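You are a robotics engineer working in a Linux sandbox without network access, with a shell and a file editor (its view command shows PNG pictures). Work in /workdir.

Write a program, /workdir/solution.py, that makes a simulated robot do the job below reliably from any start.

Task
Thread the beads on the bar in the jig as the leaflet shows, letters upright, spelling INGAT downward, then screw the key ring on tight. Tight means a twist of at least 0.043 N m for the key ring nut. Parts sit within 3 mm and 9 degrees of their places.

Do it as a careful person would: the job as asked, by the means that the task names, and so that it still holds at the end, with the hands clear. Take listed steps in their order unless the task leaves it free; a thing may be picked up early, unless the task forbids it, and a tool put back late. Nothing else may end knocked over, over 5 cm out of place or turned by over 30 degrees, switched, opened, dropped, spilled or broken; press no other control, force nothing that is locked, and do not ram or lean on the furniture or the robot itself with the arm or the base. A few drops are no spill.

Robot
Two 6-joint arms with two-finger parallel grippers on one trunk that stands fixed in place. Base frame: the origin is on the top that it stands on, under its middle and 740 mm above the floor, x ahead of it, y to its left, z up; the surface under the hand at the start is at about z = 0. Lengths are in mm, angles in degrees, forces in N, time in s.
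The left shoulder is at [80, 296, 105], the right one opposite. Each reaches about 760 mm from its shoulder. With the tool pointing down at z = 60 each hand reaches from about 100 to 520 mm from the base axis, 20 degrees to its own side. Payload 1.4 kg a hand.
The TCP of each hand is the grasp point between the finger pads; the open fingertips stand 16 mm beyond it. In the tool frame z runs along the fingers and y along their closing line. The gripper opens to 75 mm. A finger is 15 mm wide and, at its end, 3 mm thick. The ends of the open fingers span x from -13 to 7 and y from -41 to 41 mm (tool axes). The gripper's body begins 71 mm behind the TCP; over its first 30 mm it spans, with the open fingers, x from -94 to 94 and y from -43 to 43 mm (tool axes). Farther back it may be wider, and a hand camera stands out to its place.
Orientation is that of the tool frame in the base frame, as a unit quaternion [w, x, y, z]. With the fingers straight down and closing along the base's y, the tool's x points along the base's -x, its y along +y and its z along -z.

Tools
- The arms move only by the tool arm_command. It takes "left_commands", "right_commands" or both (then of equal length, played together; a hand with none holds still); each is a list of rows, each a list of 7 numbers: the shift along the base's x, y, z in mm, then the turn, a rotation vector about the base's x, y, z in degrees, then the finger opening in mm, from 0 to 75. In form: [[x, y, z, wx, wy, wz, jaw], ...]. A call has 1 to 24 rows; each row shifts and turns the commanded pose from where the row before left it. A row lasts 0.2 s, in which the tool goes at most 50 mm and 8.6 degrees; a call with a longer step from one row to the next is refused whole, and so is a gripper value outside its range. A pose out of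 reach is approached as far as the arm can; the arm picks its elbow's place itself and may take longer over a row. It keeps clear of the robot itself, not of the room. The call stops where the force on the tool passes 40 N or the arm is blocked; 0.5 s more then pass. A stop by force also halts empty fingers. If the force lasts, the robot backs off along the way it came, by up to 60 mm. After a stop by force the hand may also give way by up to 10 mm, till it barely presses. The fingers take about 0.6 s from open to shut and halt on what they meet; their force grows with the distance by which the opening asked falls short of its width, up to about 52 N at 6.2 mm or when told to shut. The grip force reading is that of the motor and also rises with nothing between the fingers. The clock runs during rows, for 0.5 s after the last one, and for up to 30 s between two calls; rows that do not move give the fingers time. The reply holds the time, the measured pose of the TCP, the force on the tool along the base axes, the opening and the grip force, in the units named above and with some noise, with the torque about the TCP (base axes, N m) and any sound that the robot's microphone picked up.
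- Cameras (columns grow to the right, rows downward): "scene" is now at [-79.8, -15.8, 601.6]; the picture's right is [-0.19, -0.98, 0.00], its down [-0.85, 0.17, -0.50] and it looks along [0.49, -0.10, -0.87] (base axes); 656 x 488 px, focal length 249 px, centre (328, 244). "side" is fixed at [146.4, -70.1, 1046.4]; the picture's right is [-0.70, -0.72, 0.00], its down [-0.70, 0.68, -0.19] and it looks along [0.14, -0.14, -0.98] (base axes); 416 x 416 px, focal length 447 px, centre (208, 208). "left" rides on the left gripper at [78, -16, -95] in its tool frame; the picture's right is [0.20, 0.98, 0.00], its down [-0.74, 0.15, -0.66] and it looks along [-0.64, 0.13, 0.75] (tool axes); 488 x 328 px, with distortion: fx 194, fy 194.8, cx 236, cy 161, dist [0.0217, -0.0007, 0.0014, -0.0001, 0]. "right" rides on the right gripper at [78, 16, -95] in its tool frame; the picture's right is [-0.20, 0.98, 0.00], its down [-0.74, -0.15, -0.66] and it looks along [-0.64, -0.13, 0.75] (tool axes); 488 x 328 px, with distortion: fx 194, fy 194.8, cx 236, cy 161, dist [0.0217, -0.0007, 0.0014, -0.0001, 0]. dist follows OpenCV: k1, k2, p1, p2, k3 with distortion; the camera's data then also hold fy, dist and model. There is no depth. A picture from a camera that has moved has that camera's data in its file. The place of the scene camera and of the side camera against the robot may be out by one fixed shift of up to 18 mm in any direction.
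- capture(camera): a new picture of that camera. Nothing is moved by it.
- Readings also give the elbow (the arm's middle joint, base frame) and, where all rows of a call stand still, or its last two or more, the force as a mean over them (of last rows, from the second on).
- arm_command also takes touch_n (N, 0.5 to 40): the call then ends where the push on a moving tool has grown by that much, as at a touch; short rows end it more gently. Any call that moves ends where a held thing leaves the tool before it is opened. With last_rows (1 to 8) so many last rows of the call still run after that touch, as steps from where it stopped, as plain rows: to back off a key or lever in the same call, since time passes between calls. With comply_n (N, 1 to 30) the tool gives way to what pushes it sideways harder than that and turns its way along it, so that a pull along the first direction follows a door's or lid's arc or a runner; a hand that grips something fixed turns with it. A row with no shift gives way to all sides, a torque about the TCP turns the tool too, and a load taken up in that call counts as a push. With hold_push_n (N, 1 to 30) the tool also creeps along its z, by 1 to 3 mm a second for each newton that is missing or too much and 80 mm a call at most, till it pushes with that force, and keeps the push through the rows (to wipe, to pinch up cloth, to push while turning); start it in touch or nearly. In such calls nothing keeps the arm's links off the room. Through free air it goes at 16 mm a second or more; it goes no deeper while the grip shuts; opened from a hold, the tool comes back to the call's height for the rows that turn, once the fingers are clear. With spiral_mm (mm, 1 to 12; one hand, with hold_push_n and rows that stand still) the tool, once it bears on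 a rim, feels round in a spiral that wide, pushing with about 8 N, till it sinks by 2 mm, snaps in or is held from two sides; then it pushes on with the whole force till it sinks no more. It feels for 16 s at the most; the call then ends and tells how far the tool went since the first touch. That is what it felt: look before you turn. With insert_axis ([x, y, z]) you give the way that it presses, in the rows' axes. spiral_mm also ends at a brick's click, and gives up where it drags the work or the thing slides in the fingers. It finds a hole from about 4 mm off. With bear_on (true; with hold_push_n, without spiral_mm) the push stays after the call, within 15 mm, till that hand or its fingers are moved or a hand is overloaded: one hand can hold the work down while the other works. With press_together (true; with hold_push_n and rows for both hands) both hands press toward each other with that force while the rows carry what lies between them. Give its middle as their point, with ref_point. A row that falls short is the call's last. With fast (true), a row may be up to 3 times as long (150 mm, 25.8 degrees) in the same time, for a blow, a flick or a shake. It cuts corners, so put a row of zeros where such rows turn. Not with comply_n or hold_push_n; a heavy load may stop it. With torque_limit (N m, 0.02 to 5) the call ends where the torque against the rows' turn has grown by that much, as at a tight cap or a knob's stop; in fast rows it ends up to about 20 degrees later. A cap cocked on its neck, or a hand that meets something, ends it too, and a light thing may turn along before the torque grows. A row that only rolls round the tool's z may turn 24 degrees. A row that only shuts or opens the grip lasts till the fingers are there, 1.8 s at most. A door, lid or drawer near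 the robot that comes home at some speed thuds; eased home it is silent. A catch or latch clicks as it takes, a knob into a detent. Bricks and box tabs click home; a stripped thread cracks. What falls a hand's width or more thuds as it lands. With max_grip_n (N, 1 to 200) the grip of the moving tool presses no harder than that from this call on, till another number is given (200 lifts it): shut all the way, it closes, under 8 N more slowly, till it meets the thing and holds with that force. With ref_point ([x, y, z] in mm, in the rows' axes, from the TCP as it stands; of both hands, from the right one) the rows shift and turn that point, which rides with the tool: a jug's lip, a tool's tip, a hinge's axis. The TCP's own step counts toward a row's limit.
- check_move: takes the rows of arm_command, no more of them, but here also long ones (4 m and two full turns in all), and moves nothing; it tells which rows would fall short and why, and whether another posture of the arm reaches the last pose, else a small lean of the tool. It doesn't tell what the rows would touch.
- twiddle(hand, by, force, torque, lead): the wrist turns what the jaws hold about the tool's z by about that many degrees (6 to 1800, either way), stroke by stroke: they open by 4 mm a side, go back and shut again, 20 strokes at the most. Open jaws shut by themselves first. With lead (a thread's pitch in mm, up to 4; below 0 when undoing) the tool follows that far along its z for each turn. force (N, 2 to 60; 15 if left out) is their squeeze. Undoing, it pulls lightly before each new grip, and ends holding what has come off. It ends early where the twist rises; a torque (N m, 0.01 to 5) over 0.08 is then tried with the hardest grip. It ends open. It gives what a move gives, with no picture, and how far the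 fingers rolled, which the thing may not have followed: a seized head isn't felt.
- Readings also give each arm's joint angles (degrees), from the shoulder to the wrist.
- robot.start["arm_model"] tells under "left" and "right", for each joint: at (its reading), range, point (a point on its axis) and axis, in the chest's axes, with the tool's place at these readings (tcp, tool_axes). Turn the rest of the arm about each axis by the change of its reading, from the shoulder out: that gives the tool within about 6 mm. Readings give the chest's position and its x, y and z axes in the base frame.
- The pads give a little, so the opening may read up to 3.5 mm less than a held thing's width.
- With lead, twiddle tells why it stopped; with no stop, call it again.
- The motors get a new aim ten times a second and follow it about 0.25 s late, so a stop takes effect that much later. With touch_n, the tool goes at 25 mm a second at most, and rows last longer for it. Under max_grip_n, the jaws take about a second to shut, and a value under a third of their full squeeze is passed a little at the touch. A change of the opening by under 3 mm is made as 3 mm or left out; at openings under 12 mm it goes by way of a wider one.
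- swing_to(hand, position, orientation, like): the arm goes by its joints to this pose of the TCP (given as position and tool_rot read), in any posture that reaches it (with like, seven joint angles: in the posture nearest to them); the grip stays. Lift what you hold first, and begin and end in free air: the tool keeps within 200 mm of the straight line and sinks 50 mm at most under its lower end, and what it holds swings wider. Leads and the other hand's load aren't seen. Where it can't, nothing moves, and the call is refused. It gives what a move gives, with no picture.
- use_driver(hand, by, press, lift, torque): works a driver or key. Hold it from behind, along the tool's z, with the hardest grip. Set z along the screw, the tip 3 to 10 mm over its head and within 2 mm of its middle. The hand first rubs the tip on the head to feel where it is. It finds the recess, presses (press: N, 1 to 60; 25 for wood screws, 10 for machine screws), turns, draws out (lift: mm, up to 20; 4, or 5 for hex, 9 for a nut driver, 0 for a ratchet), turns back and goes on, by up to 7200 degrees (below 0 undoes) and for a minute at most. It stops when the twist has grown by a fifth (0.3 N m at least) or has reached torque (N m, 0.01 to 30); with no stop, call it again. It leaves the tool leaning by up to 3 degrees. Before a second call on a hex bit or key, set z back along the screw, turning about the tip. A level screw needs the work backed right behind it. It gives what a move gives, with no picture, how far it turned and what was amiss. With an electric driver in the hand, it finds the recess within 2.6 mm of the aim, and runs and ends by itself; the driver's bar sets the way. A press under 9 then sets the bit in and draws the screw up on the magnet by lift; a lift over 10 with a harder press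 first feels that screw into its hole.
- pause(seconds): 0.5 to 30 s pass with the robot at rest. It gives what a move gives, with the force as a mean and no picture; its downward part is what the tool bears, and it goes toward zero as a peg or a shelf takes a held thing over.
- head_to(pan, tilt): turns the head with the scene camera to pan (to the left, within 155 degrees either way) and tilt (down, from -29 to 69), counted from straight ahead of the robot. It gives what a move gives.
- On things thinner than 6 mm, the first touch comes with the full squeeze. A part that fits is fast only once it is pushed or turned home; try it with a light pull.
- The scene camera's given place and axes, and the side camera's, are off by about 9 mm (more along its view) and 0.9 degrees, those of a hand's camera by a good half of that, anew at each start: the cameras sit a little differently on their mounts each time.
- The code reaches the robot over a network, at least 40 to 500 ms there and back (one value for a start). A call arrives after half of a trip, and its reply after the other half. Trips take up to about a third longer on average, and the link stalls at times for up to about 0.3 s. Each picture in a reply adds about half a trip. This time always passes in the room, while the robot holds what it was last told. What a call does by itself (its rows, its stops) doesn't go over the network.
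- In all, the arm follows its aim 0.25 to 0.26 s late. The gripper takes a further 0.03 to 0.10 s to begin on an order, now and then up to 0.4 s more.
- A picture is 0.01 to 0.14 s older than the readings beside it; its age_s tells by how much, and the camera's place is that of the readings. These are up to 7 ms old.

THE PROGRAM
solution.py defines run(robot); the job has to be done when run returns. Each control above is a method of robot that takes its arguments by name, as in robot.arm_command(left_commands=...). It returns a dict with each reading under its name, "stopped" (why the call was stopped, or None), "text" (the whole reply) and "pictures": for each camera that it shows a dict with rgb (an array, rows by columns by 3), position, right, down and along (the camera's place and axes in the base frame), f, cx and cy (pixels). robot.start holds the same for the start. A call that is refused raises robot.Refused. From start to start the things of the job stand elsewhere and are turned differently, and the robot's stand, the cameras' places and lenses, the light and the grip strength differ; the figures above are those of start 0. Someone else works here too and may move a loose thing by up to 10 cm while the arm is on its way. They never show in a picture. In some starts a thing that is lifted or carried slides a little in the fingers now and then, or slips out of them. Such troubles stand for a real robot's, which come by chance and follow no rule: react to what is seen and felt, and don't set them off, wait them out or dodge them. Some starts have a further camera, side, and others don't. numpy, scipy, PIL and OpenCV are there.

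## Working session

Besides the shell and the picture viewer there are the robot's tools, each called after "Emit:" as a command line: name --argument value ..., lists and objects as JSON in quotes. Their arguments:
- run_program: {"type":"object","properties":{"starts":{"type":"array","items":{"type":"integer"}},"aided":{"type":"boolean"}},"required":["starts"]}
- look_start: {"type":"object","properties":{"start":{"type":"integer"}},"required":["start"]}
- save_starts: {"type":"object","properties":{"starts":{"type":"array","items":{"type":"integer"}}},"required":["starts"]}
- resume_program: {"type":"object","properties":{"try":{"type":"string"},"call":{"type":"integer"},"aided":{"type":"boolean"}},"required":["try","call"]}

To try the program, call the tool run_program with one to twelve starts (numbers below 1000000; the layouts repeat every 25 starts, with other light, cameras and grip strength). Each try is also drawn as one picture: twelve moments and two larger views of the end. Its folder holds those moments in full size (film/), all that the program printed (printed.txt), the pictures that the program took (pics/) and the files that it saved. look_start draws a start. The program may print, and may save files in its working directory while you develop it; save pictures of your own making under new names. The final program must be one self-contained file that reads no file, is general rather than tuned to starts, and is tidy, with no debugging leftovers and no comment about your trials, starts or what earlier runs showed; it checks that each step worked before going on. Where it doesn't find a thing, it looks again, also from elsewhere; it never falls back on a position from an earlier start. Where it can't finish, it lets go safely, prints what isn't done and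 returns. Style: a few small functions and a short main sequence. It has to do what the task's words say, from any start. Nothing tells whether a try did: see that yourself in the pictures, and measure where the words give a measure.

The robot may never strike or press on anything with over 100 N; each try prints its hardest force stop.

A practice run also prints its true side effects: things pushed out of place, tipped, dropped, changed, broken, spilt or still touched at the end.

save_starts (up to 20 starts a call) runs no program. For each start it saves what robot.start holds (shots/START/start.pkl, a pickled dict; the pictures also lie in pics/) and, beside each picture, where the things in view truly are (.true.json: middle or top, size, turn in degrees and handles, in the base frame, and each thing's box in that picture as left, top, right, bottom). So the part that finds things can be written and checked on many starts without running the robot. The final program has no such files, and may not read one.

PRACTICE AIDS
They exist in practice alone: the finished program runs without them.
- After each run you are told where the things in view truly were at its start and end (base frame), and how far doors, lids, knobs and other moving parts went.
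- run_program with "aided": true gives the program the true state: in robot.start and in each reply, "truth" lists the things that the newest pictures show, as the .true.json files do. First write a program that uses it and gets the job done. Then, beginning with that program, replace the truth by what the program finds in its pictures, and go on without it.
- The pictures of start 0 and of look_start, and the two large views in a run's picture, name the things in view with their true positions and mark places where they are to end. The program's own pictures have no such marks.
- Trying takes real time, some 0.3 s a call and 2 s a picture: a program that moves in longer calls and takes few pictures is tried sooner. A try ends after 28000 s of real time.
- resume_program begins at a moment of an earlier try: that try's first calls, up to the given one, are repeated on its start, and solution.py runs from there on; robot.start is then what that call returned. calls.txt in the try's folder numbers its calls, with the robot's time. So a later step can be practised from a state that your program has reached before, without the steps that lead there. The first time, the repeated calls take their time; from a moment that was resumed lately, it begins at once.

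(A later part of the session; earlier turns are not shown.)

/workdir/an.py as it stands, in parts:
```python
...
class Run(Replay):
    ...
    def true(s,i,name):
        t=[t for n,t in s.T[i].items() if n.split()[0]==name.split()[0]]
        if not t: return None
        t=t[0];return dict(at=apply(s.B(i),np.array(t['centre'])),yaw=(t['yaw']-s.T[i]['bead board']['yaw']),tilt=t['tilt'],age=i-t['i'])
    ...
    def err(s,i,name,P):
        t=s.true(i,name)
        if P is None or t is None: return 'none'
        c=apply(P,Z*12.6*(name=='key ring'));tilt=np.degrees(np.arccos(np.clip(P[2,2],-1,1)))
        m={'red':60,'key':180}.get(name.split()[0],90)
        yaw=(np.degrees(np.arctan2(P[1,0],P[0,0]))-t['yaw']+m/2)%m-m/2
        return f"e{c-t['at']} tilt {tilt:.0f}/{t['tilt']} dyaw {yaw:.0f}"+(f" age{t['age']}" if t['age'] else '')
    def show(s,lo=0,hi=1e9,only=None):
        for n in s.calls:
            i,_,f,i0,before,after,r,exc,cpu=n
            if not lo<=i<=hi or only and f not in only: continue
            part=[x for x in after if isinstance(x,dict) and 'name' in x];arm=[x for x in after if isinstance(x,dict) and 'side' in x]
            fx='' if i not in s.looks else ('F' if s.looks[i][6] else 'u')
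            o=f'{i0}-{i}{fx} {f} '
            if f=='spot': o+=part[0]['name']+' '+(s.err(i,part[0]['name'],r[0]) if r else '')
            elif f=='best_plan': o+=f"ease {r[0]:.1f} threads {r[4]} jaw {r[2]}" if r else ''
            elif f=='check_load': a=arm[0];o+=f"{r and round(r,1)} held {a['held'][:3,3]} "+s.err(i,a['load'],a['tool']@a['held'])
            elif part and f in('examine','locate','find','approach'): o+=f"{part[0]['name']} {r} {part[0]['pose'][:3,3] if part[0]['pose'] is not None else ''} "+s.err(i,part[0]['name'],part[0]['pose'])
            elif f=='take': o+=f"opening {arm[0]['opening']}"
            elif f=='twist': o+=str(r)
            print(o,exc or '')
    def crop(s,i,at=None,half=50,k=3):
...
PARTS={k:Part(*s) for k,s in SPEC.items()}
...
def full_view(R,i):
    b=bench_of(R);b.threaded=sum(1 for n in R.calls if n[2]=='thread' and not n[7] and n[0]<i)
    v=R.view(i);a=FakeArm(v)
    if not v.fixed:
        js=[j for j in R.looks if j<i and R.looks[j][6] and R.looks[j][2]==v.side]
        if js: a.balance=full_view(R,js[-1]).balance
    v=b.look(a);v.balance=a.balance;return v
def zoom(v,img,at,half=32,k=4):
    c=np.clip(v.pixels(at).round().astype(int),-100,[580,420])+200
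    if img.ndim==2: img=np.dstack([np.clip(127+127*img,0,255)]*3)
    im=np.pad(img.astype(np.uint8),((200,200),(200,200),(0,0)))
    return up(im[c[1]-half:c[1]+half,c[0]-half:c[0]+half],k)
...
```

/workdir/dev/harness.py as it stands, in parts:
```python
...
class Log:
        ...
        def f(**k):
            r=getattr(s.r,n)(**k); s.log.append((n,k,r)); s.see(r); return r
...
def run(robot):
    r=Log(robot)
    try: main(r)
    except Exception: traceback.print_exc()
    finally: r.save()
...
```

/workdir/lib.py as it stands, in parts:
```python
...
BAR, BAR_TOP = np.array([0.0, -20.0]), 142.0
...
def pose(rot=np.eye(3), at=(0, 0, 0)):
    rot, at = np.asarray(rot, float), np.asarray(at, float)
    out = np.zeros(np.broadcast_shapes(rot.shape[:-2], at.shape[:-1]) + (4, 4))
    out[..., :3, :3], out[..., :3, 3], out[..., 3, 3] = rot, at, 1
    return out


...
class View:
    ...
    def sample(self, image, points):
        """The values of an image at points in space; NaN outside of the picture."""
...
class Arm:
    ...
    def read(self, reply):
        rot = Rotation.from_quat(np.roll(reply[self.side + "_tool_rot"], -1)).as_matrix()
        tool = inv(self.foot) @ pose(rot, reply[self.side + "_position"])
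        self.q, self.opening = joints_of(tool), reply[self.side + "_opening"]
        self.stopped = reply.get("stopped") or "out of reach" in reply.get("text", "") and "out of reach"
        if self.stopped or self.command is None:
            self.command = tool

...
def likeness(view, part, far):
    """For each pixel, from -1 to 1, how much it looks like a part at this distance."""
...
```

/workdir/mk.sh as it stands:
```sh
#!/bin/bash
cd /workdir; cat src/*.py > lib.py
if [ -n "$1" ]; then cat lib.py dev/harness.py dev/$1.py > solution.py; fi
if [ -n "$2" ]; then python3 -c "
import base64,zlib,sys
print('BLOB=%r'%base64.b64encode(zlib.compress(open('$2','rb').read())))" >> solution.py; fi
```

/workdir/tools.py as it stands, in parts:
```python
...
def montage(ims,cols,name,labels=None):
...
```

Emit:
run_program --starts '[101,103,112]' --aided true

```text
start 101: the program ran to its end; ended at 70 s after 22 calls; force stops 0; side effects: none; picture: runs/026_start101/film.png
truly, at the start (base frame, mm): red flower bead middle [195.0, 40.0, 15.0], turned 168.0 degrees; purple letter bead middle [359.0, 19.0, 15.0], turned 51.0 degrees; blue letter bead middle [108.0, -47.0, 15.0], turned 106.0 degrees; green letter bead middle [336.0, 88.0, 15.0], turned 99.0 degrees; yellow letter bead middle [367.0, 152.0, 15.0], turned -144.0 degrees; pink letter bead middle [547.0, 149.0, 15.0], turned -63.0 degrees; white round bead middle [227.0, 163.0, 8.0], turned 75.0 degrees; key ring nut middle [306.0, 200.0, 15.0], turned -169.0 degrees; orange letter bead middle [407.0, 88.0, 15.0], turned -138.0 degrees; teal letter bead middle [223.0, -88.0, 15.0], turned -145.0 degrees; charm bar middle [290.0, 71.0, 76.0], turned -135.0 degrees; bead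 board middle [304.0, 57.0, 15.0], turned -135.0 degrees; bead charm leaflet middle [554.0, -88.0, 133.0], turned -131.0 degrees
truly, at the end (base frame, mm): red flower bead middle [195.0, 40.0, 15.0], turned 168.0 degrees; purple letter bead middle [359.0, 19.0, 15.0], turned 51.0 degrees; blue letter bead middle [108.0, -47.0, 15.0], turned 106.0 degrees; green letter bead middle [336.0, 88.0, 15.0], turned 99.0 degrees; yellow letter bead middle [367.0, 152.0, 15.0], turned -144.0 degrees; pink letter bead middle [547.0, 149.0, 15.0], turned -63.0 degrees; white round bead middle [227.0, 163.0, 8.0], turned 75.0 degrees; key ring nut middle [306.0, 200.0, 15.0], turned -169.0 degrees; charm bar middle [290.0, 71.0, 76.0], turned -135.0 degrees; bead board middle [304.0, 57.0, 15.0], turned -135.0 degrees; teal letter bead middle [223.0, -88.0, 15.0], turned -145.0 degrees; orange letter bead middle [407.0, 88.0, 15.0], turned -138.0 degrees; bead charm leaflet middle [554.0, -88.0, 133.0], turned -131.0 degrees
Traceback (most recent call last):
  File "solution.py", line 1405, in run
    try: main(r)
         ~~~~^^^
  File "solution.py", line 1465, in main
    ROBOT[0]=robot;job(robot)
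                   ~~~^^^^^^^
  File "solution.py", line 1378, in run
    bring_on_bar(bench, part)
    ~~~~~~~~~~~~^^^^^^^^^^^^^
  File "solution.py", line 1458, in g
    r=f(*a,**k);R.note('call',name,i,before,[plain(x) for x in a],plain(r),None,time.process_time()-t);return r
  File "solution.py", line 1323, in bring_on_bar
    if advance(bench, bench.arms[0], part) and is_on_bar(bench, part):
       ~~~~~~~^^^^^^^^^^^^^^^^^^^^^^^^^^^^
  File "solution.py", line 1306, in advance
    find(bench, part)
    ~~~~^^^^^^^^^^^^^
  File "solution.py", line 1458, in g
    r=f(*a,**k);R.note('call',name,i,before,[plain(x) for x in a],plain(r),None,time.process_time()-t);return r
  File "solution.py", line 1059, in find
    if part.pose is not None and inspect(bench, part):
                                 ~~~~~~~^^^^^^^^^^^^^
  File "solution.py", line 1458, in g
    r=f(*a,**k);R.note('call',name,i,before,[plain(x) for x in a],plain(r),None,time.process_time()-t);return r
  File "solution.py", line 1044, in inspect
    if not examine(bench, part, view):
           ~~~~~~~^^^^^^^^^^^^^^^^^^^
  File "solution.py", line 1458, in g
    r=f(*a,**k);R.note('call',name,i,before,[plain(x) for x in a],plain(r),None,time.process_time()-t);return r
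  File "solution.py", line 1026, in examine
    part.sightings = part.sightings[-3:] * still + [sighted]
                     ~~~~~~~~~~~~~~~~~~~~^~~~~~~
TypeError: can't multiply sequence by non-int of type 'numpy.bool'

start 103: the program ran to its end; ended at 67 s after 24 calls; force stops 0; side effects: none; picture: runs/026_start103/film.png
truly, at the start (base frame, mm): red flower bead middle [331.0, -55.0, 15.0], turned 2.0 degrees; purple letter bead middle [209.0, 90.0, 15.0], turned -29.0 degrees; blue letter bead middle [375.0, 43.0, 15.0], turned -55.0 degrees; green letter bead middle [353.0, 227.0, 15.0], turned -124.0 degrees; yellow letter bead middle [182.0, -181.0, 15.0], turned 32.0 degrees; pink letter bead middle [491.0, 196.0, 15.0], turned -150.0 degrees; white round bead middle [409.0, 312.0, 15.0], turned 97.0 degrees; key ring nut middle [68.0, -73.0, 15.0], turned -148.0 degrees; orange letter bead middle [407.0, 88.0, 15.0], turned -138.0 degrees; charm bar middle [290.0, 71.0, 76.0], turned -135.0 degrees; teal letter bead middle [223.0, -88.0, 15.0], turned -145.0 degrees; bead board middle [304.0, 57.0, 15.0], turned -135.0 degrees; bead charm leaflet middle [516.0, -124.0, 133.0], turned -131.0 degrees
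truly, at the end (base frame, mm): red flower bead middle [331.0, -55.0, 15.0], turned 2.0 degrees; purple letter bead middle [209.0, 90.0, 15.0], turned -29.0 degrees; blue letter bead middle [375.0, 43.0, 15.0], turned -55.0 degrees; green letter bead middle [353.0, 227.0, 15.0], turned -124.0 degrees; yellow letter bead middle [182.0, -181.0, 15.0], turned 32.0 degrees; pink letter bead middle [491.0, 196.0, 15.0], turned -150.0 degrees; white round bead middle [409.0, 312.0, 15.0], turned 97.0 degrees; key ring nut middle [68.0, -73.0, 15.0], turned -148.0 degrees; teal letter bead middle [223.0, -88.0, 15.0], turned -145.0 degrees; bead board middle [304.0, 57.0, 15.0], turned -135.0 degrees; charm bar middle [290.0, 71.0, 76.0], turned -135.0 degrees; orange letter bead middle [407.0, 88.0, 15.0], turned -138.0 degrees; bead charm leaflet middle [516.0, -124.0, 133.0], turned -131.0 degrees
Traceback (most recent call last):
  File "solution.py", line 1405, in run
    try: main(r)
         ~~~~^^^
  File "solution.py", line 1465, in main
    ROBOT[0]=robot;job(robot)
                   ~~~^^^^^^^
  File "solution.py", line 1378, in run
    bring_on_bar(bench, part)
    ~~~~~~~~~~~~^^^^^^^^^^^^^
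  File "solution.py", line 1458, in g
    r=f(*a,**k);R.note('call',name,i,before,[plain(x) for x in a],plain(r),None,time.process_time()-t);return r
  File "solution.py", line 1323, in bring_on_bar
    if advance(bench, bench.arms[0], part) and is_on_bar(bench, part):
       ~~~~~~~^^^^^^^^^^^^^^^^^^^^^^^^^^^^
  File "solution.py", line 1306, in advance
    find(bench, part)
    ~~~~^^^^^^^^^^^^^
  File "solution.py", line 1458, in g
    r=f(*a,**k);R.note('call',name,i,before,[plain(x) for x in a],plain(r),None,time.process_time()-t);return r
  File "solution.py", line 1059, in find
    if part.pose is not None and inspect(bench, part):
                                 ~~~~~~~^^^^^^^^^^^^^
  File "solution.py", line 1458, in g
    r=f(*a,**k);R.note('call',name,i,before,[plain(x) for x in a],plain(r),None,time.process_time()-t);return r
  File "solution.py", line 1044, in inspect
    if not examine(bench, part, view):
           ~~~~~~~^^^^^^^^^^^^^^^^^^^
  File "solution.py", line 1458, in g
    r=f(*a,**k);R.note('call',name,i,before,[plain(x) for x in a],plain(r),None,time.process_time()-t);return r
  File "solution.py", line 1026, in examine
    part.sightings = part.sightings[-3:] * still + [sighted]
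                     ~~~~~~~~~~~~~~~~~~~~^~~~~~~
TypeError: can't multiply sequence by non-int of type 'numpy.bool'

start 112: the program ran to its end; ended at 65 s after 24 calls; force stops 0; side effects: none; picture: runs/026_start112/film.png
truly, at the start (base frame, mm): red flower bead middle [371.0, -142.0, 8.0], turned 178.0 degrees; purple letter bead middle [216.0, 118.0, 15.0], turned -19.0 degrees; blue letter bead middle [309.0, 153.0, 15.0], turned 105.0 degrees; green letter bead middle [182.0, 428.0, 15.0], turned 74.0 degrees; yellow letter bead middle [376.0, 222.0, 15.0], turned -42.0 degrees; pink letter bead middle [332.0, 78.0, 15.0], turned 78.0 degrees; white round bead middle [303.0, 339.0, 15.0], turned -90.0 degrees; key ring nut middle [198.0, 8.0, 15.0], turned -40.0 degrees; orange letter bead middle [325.0, 250.0, 15.0], turned -93.0 degrees; bead charm leaflet middle [535.0, 242.0, 133.0], turned -89.0 degrees; charm bar middle [255.0, 155.0, 76.0], turned -90.0 degrees; bead board middle [275.0, 155.0, 15.0], turned -90.0 degrees; teal letter bead middle [320.0, -5.0, 15.0], turned -100.0 degrees
truly, at the end (base frame, mm): red flower bead middle [371.0, -142.0, 8.0], turned 178.0 degrees; purple letter bead middle [216.0, 118.0, 15.0], turned -19.0 degrees; blue letter bead middle [309.0, 153.0, 15.0], turned 105.0 degrees; green letter bead middle [182.0, 428.0, 15.0], turned 74.0 degrees; yellow letter bead middle [376.0, 222.0, 15.0], turned -42.0 degrees; pink letter bead middle [332.0, 78.0, 15.0], turned 78.0 degrees; white round bead middle [303.0, 339.0, 15.0], turned -90.0 degrees; key ring nut middle [198.0, 8.0, 15.0], turned -40.0 degrees; teal letter bead middle [320.0, -5.0, 15.0], turned -100.0 degrees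; bead board middle [275.0, 155.0, 15.0], turned -90.0 degrees; charm bar middle [255.0, 155.0, 76.0], turned -90.0 degrees; orange letter bead middle [325.0, 250.0, 15.0], turned -93.0 degrees; bead charm leaflet middle [535.0, 242.0, 133.0], turned -89.0 degrees
Traceback (most recent call last):
  File "solution.py", line 1405, in run
    try: main(r)
         ~~~~^^^
  File "solution.py", line 1465, in main
    ROBOT[0]=robot;job(robot)
                   ~~~^^^^^^^
  File "solution.py", line 1378, in run
    bring_on_bar(bench, part)
    ~~~~~~~~~~~~^^^^^^^^^^^^^
  File "solution.py", line 1458, in g
    r=f(*a,**k);R.note('call',name,i,before,[plain(x) for x in a],plain(r),None,time.process_time()-t);return r
  File "solution.py", line 1323, in bring_on_bar
    if advance(bench, bench.arms[0], part) and is_on_bar(bench, part):
       ~~~~~~~^^^^^^^^^^^^^^^^^^^^^^^^^^^^
  File "solution.py", line 1306, in advance
    find(bench, part)
    ~~~~^^^^^^^^^^^^^
  File "solution.py", line 1458, in g
    r=f(*a,**k);R.note('call',name,i,before,[plain(x) for x in a],plain(r),None,time.process_time()-t);return r
  File "solution.py", line 1059, in find
    if part.pose is not None and inspect(bench, part):
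                                 ~~~~~~~^^^^^^^^^^^^^
  File "solution.py", line 1458, in g
    r=f(*a,**k);R.note('call',name,i,before,[plain(x) for x in a],plain(r),None,time.process_time()-t);return r
  File "solution.py", line 1044, in inspect
    if not examine(bench, part, view):
           ~~~~~~~^^^^^^^^^^^^^^^^^^^
  File "solution.py", line 1458, in g
    r=f(*a,**k);R.note('call',name,i,before,[plain(x) for x in a],plain(r),None,time.process_time()-t);return r
  File "solution.py", line 1026, in examine
    part.sightings = part.sightings[-3:] * still + [sighted]
                     ~~~~~~~~~~~~~~~~~~~~^~~~~~~
TypeError: can't multiply sequence by non-int of type 'numpy.bool'
```

```bash
cd /workdir && python3 - <<'EOF'
s=open('src/65_find.py').read()
s=s.replace("part.sightings = part.sightings[-3:] * still + [sighted]","part.sightings = (part.sightings[-3:] if still else []) + [sighted]")
open('src/65_find.py','w').write(s)
s=open('dev/harness.py').read()
s=s.replace("except Exception: traceback.print_exc()","except Exception as e: print(repr(e),[(f.name,f.lineno) for f in traceback.extract_tb(e.__traceback__) if f.name!='g'][-5:])")
open('dev/harness.py','w').write(s)
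EOF
./mk.sh full
```

```text
(no output)
```

Emit:
run_program --starts '[101]' --aided true

```text
start 101: the program ran to its end; ended at 1132 s after 451 calls; force stops 0; side effects: none; picture: runs/027_start101/film.png
truly, at the start (base frame, mm): red flower bead middle [195.0, 40.0, 15.0], turned 168.0 degrees; purple letter bead middle [359.0, 19.0, 15.0], turned 51.0 degrees; blue letter bead middle [108.0, -47.0, 15.0], turned 106.0 degrees; green letter bead middle [336.0, 88.0, 15.0], turned 99.0 degrees; yellow letter bead middle [367.0, 152.0, 15.0], turned -144.0 degrees; pink letter bead middle [547.0, 149.0, 15.0], turned -63.0 degrees; white round bead middle [227.0, 163.0, 8.0], turned 75.0 degrees; key ring nut middle [306.0, 200.0, 15.0], turned -169.0 degrees; orange letter bead middle [407.0, 88.0, 15.0], turned -138.0 degrees; teal letter bead middle [223.0, -88.0, 15.0], turned -145.0 degrees; charm bar middle [290.0, 71.0, 76.0], turned -135.0 degrees; bead board middle [304.0, 57.0, 15.0], turned -135.0 degrees; bead charm leaflet middle [554.0, -88.0, 133.0], turned -131.0 degrees
truly, at the end (base frame, mm): red flower bead middle [290.0, 71.0, 42.0], turned 161.0 degrees; purple letter bead middle [290.0, 71.0, 56.0], turned 134.0 degrees; blue letter bead middle [183.0, 6.0, 15.0], turned 97.0 degrees; green letter bead middle [290.0, 71.0, 84.0], turned -136.0 degrees; yellow letter bead middle [290.0, 70.0, 98.0], turned -135.0 degrees; pink letter bead middle [290.0, 71.0, 112.0], turned -45.0 degrees; key ring nut middle [307.0, 200.0, 15.0], turned -169.0 degrees; teal letter bead middle [289.0, 71.0, 70.0], turned 46.0 degrees; charm bar middle [290.0, 71.0, 76.0], turned -135.0 degrees; bead board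 middle [304.0, 57.0, 15.0], turned -135.0 degrees; orange letter bead middle [407.0, 88.0, 15.0], turned -138.0 degrees; bead charm leaflet middle [554.0, -88.0, 133.0], turned -131.0 degrees
Trying again: the left arm was stopped: out of reach.
Not done: thread the white bead, thread the key ring, tighten the key ring (the white bead is not to be found).
calls 452 cpu 204
```

```bash
cd /workdir && python3 - <<'EOF'
s=open('an.py').read()
a=s.index("            if f=='spot'");b=s.index("            print(o,exc")
s=s[:a]+'''            if f=='recognise': o+=f"{part[0]['name']} {r[0]:.1f} {r[1][:3,3]} "+s.err(i,part[0]['name'],r[1])
            elif f=='best_plan': o+=f"ease {r[0]:.1f} threads {r[4]} jaw {r[2]}" if r else ''
            elif f in('carry','slip_over_tip','take') and arm[0]['load']:
                a=arm[0];t=s.true(i,a['load']);o+=f"{r} jaw {a['opening']} held {a['held'][:3,3]} "+s.err(i,a['load'],a['tool']@a['held'])+f" true {t['at']-[*BAR,0]}"
            elif part and f in('examine','locate','find','approach','inspect','is_on_bar'): o+=f"{part[0]['name']} {r} {part[0]['pose'][:3,3] if part[0]['pose'] is not None else ''} "+s.err(i,part[0]['name'],part[0]['pose'])
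            elif f=='stroke': o+=f"{r} jaw {arm[0]['opening']}"
'''+s[b:]
s=s.replace("if n[2]=='thread' and not n[7] and n[0]<i","if n[2]==('thread' if R.name<'026' else 'bring_on_bar') and not n[7] and n[0]<i").replace("Z*12.6*","Z*12.3*")
open('an.py','w').write(s)
EOF
python3 an.py 027_start101 0 22 locate; python3 an.py 027_start101 23 130 locate,find,slip_over_tip,is_on_bar | cut -c1-170;  python3 an.py 027_start101 215 290 locate,examine,best_plan,approach,take,set_down,free_hand | cut -c1-150 | head -40
```

```text
20-20F locate red bead True [ 88.3 -65.   15. ] e[-0.8  0.   0. ] tilt 0/0 dyaw 4 
20-20F locate purple bead True [-12.3  65.2  15. ] e[-0.3 -0.6  0. ] tilt 0/0 dyaw 1 
20-20F locate blue bead True [211.7 -64.8  15. ] e[-0.5  0.2  0. ] tilt 0/0 dyaw 0 
20-20F locate green bead True [-45.5   0.2  15. ] e[-1.  -0.5  0. ] tilt 0/0 dyaw -0 
20-20F locate yellow bead True [-112.2  -22.7   15. ] e[-0.5 -0.1  0. ] tilt 0/0 dyaw -1 
20-20F locate pink bead True [-237.1  106.3   15. ] e[-0.2 -0.5  0. ] tilt 0/0 dyaw -1 
20-20F locate white bead True [ -21.2 -129.5    8.5] e[-0.7 -0.1  0.5] tilt 80/80 dyaw -21 
20-20F locate key ring True [-95.6 -89.8  14.8] e[-0.1 -0.2 -0.2] tilt 90/90 dyaw -1 
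20-20F locate orange bead True [-95.5  50.3  15. ] e[-0.7 -0.6  0. ] tilt 0/0 dyaw 0 
20-20F locate teal bead True [159.7  45.1  15. ] e[-0.1 -0.1  0. ] tilt 0/0 dyaw 3 
25-25F locate green bead False [-45.5   0.2  15. ] e[-1.  -0.5  0. ] tilt 0/0 dyaw -0 
20-25F find red bead None [ 88.8 -65.   15. ] e[-0.3  0.1  0. ] tilt 0/0 dyaw -0 
37-44 slip_over_tip True jaw 16.0 held [ 0.5 -0.  12.5] e[-0.9 -1.4  0.7] tilt 1/1 dyaw 1 true [  0.    1.6 137. ] 
46-48F is_on_bar red bead True  none 
48-53F find purple bead None [-12.3  65.1  15. ] e[-0.2 -0.6  0. ] tilt 0/0 dyaw 0 
69-73 slip_over_tip True jaw 13.9 held [ 1.4 -0.  13.6] e[ 0.1 -0.1  0.4] tilt 1/1 dyaw 0 true [  0.    0.2 137. ] 
75-77F is_on_bar purple bead True  none 
79-79F locate blue bead True [159.6  45.2  15. ] e[38.  94.7  0. ] tilt 0/0 dyaw 28 
77-84F find blue bead None [159.5  45.2  15. ] e[37.9 94.7  0. ] tilt 0/0 dyaw 30 
118-118F locate yellow bead False [-112.2  -22.7   15. ] e[ 0.9 -0.1  0. ] tilt 0/0 dyaw 2 
118-118F locate key ring False [-95.6 -89.8  14.8] e[ 0.6 -0.9 -0.2] tilt 90/90 dyaw -1 
118-118F locate orange bead False [-95.5  50.3  15. ] e[-0.7 -0.6  0. ] tilt 0/0 dyaw 0 
114-118F find blue bead None [-180.7  -70.2   15. ] e[-302.4  -20.7    0. ] tilt 0/0 dyaw -13 
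207-215 set_down  
218-218F examine green bead True [-199.2  -68.9   15. ] e[-0.5 -0.3  0. ] tilt 0/0 dyaw 1 
220-220F examine green bead True [-199.1  -68.6   15. ] e[-0.4 -0.  -0. ] tilt 0/0 dyaw -0 
220-220F locate yellow bead False [-112.2  -22.7   15. ] e[ 0.9 -0.1  0. ] tilt 0/0 dyaw 2 
220-220F locate key ring False [-95.6 -89.8  14.8] e[ 0.6 -0.9 -0.2] tilt 90/90 dyaw -1 
220-220F best_plan ease 8.0 threads True jaw 27.0 
222-222F examine green bead True [-199.2  -68.7   15. ] e[-0.5 -0.1 -0. ] tilt 0/0 dyaw -0 
224-224F examine green bead True [-199.2  -68.6   15. ] e[-0.5 -0.1  0. ] tilt 0/0 dyaw 0 
220-224F approach green bead True [-199.2  -68.6   15. ] e[-0.5 -0.1  0. ] tilt 0/0 dyaw 0 
224-228 take None jaw 13.9 held [ 1.6  0.  13.4] e[ 0.2 -0.3  0.3] tilt 0/0 dyaw 0 true [-198.7  -48.6   54. ] 
246-246F examine yellow bead True [-113.7  -22.9   15. ] e[-0.5 -0.3 -0. ] tilt 0/0 dyaw -0 
248-248F examine yellow bead True [-113.6  -22.7   15. ] e[-0.5 -0.1 -0. ] tilt 0/0 dyaw 0 
248-248F locate white bead False [ -21.2 -129.5    8.5] e[-0.7 -0.1  0.5] tilt 80/80 dyaw -21 
248-248F best_plan ease 8.0 threads True jaw 27.0 
250-250F examine yellow bead True [-113.7  -22.7   15. ] e[-0.5 -0.1 -0. ] tilt 0/0 dyaw 0 
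252-252F examine yellow bead True [-113.7  -22.7   15. ] e[-0.6 -0.1  0. ] tilt 0/0 dyaw 1 
248-252F approach yellow bead True [-113.7  -22.7   15. ] e[-0.6 -0.1  0. ] tilt 0/0 dyaw 1 
252-257 take None jaw 13.6 held [ 0.9  0.  13.4] e[-0.4  0.2 -0.1] tilt 0/0 dyaw -0 true [-113.8   -3.3   56. ] 
272-272F examine pink bead True [-237.5  106.    15. ] e[-0.6 -0.7  0. ] tilt 0/0 dyaw 3 
274-274F examine pink bead True [-237.4  106.1   15. ] e[-0.6 -0.7  0. ] tilt 0/0 dyaw 2 
274-274F best_plan ease 8.0 threads True jaw 27.0 
276-276F examine pink bead True [-237.5  105.9   15. ] e[-0.6 -0.9 -0. ] tilt 0/0 dyaw 3 
278-278F examine pink bead True [-237.4  106.1   15. ] e[-0.5 -0.7  0. ] tilt 0/0 dyaw 2 
274-278F approach pink bead True [-237.4  106.1   15. ] e[-0.5 -0.7  0. ] tilt 0/0 dyaw 2 
278-282 take None jaw 13.9 held [ 1.8  0.  14.2] e[-0.4 -1.1  0.4] tilt 0/0 dyaw -0 true [-236.9  126.8   55. ] 
```

```bash
cd /workdir && python3 an.py 027_start101 77 135 recognise,examine,take,free_hand | grep -v -E "yellow|key|orange" | cut -c1-140; python3 an.py 027_start101 295 330 recognise,inspect | cut -c1-140 | head -20; cat > w1.py <<'EOF'
from an import *
# w1.py RUN key:id[:x,y,z] ... picture crop, likeness
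R=Run(sys.argv[1]);a=[];lab=[]
for spec in sys.argv[2:]:
    key,i,*at=spec.split(':');i=int(i);v=full_view(R,i);at=np.array(eval(at[0]),float) if at else R.true(i,key)['at'];far=norm(at-v.pose[:3,3]);h=int(max(12,40*150/far))
    a+=[cv2.resize(zoom(v,x,at,h,1),(200,200),interpolation=cv2.INTER_CUBIC) for x in(255*(v.rgb/255)**.7,likeness(v,PARTS[key],far))];lab+=[spec,f"{far:.0f} {v.sample(np.dstack([v.tint.real,v.tint.imag]),at+[[3,3,6]])[0].round(2).tolist()}"]
montage(a,6,'m',lab)
EOF
python3 w1.py 027_start101 blue:79 blue:79:160,45,15 blue:82:160,45,15 blue:84:160,45,15 white:299 white:301
```

```text
79-79F recognise blue bead -1.0 [207.4 -66.5  15. ] e[ 85.8 -17.    0. ] tilt 90/0 dyaw 40 
79-79F examine blue bead False [211.7 -64.8  15. ] e[ 90.  -15.3   0. ] tilt 0/0 dyaw 9 
79-79F recognise blue bead 1.9 [159.6  45.2  15. ] e[38.  94.7  0. ] tilt 0/0 dyaw 28 
82-82F recognise blue bead 1.7 [159.6  45.2  15. ] e[38.  94.7  0. ] tilt 0/0 dyaw 27 
82-82F examine blue bead True [159.6  45.2  15. ] e[38.  94.7  0. ] tilt 0/0 dyaw 27 
84-84F recognise blue bead 1.7 [159.3  45.   15. ] e[37.7 94.5 -0. ] tilt 0/0 dyaw 31 
84-84F examine blue bead True [159.5  45.2  15. ] e[37.9 94.7  0. ] tilt 0/0 dyaw 30 
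87-87F recognise blue bead 2.1 [159.7  45.   15. ] e[38.1 94.5 -0. ] tilt 0/0 dyaw 27 
87-87F examine blue bead True [159.5  45.   15. ] e[37.9 94.5 -0. ] tilt 0/0 dyaw 28 
89-89F recognise blue bead 2.0 [160.  45.  15.] e[38.4 94.5  0. ] tilt 0/0 dyaw 30 
89-89F examine blue bead True [159.7  45.1  15. ] e[38.  94.6  0. ] tilt 0/0 dyaw 28 
89-104 take None jaw 13.6 held [-1.3 -0.  16.6] e[37.3 93.8 41. ] tilt 1/0 dyaw 28 true [121.6 -29.5  15. ] 
116-116F recognise blue bead 1.8 [-180.9  -70.2   15. ] e[-302.5  -20.7    0. ] tilt 0/0 dyaw -14 
116-116F examine blue bead True [-180.9  -70.2   15. ] e[-302.5  -20.7    0. ] tilt 0/0 dyaw -14 
118-118F recognise blue bead 1.6 [-180.3  -70.1   15. ] e[-301.9  -20.6    0. ] tilt 0/0 dyaw -15 
118-118F examine blue bead True [-180.7  -70.2   15. ] e[-302.4  -20.7    0. ] tilt 0/0 dyaw -13 
120-120F recognise blue bead 1.8 [-180.7  -70.3   15. ] e[-302.3  -20.8   -0. ] tilt 0/0 dyaw -14 
120-120F examine blue bead True [-180.7  -70.3   15. ] e[-302.3  -20.8    0. ] tilt 0/0 dyaw -14 
122-122F recognise blue bead 1.5 [-180.6  -70.4   15. ] e[-302.3  -20.9    0. ] tilt 0/0 dyaw -12 
122-122F examine blue bead True [-180.7  -70.3   15. ] e[-302.3  -20.8    0. ] tilt 0/0 dyaw -14 
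122-128 take None jaw 13.9 held [ 1.2  0.  12.8] e[-302.1  -21.2   39.8] tilt 0/0 dyaw -14 true [121.6 -29.5  15. ] 
300-300F recognise white bead 1.8 [ -21.2 -130.     8.5] e[-0.7 -0.6  0.5] tilt 80/80 dyaw -25 
302-302F recognise white bead 1.8 [ -20.9 -129.8    8.5] e[-0.4 -0.4  0.5] tilt 80/80 dyaw -20 
297-302F inspect white bead True [ -21.  -129.8    8.5] e[-0.5 -0.4  0.5] tilt 80/80 dyaw -28 
307-307F recognise white bead 1.6 [ -21.2 -129.9    8.5] e[-0.7 -0.5  0.5] tilt 80/80 dyaw -28 
309-309F recognise key ring -0.1 [ -20.4 -128.3    6.8] e[ 95.1 -29.   -8.2] tilt 90/90 dyaw -55 
309-309F recognise white bead 1.5 [ -20.8 -129.7    8.5] e[-0.3 -0.3  0.5] tilt 80/80 dyaw -16 
305-309F inspect white bead True [ -20.9 -129.7    8.5] e[-0.4 -0.3  0.5] tilt 80/80 dyaw -26 
311-311u recognise white bead 2.0 [ -20.7 -130.4    8.5] e[-0.2 -1.   0.5] tilt 80/80 dyaw -21 
313-313u recognise white bead 1.5 [ -19.8 -130.6    8.5] e[ 0.7 -1.2  0.5] tilt 80/80 dyaw -21 Traceback (most recent call last):
  File "/workdir/w1.py", line 5, in <module>
    key,i,*at=spec.split(':');i=int(i);v=full_view(R,i);at=np.array(eval(at[0]),float) if at else R.true(i,key)['at'];far=norm(at-v.pose[:3,3]);h=int(max(12,40*150/far))
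                                         ~~~~~~~~~^^^^^
  File "/workdir/an.py", line 66, in full_view
    v=b.look(a);v.balance=a.balance;return v
  File "<string>", line 948, in look
  File "<string>", line 938, in clutter
  File "<string>", line 848, in post
AttributeError: 'FakeArm' object has no attribute 'stand'
```

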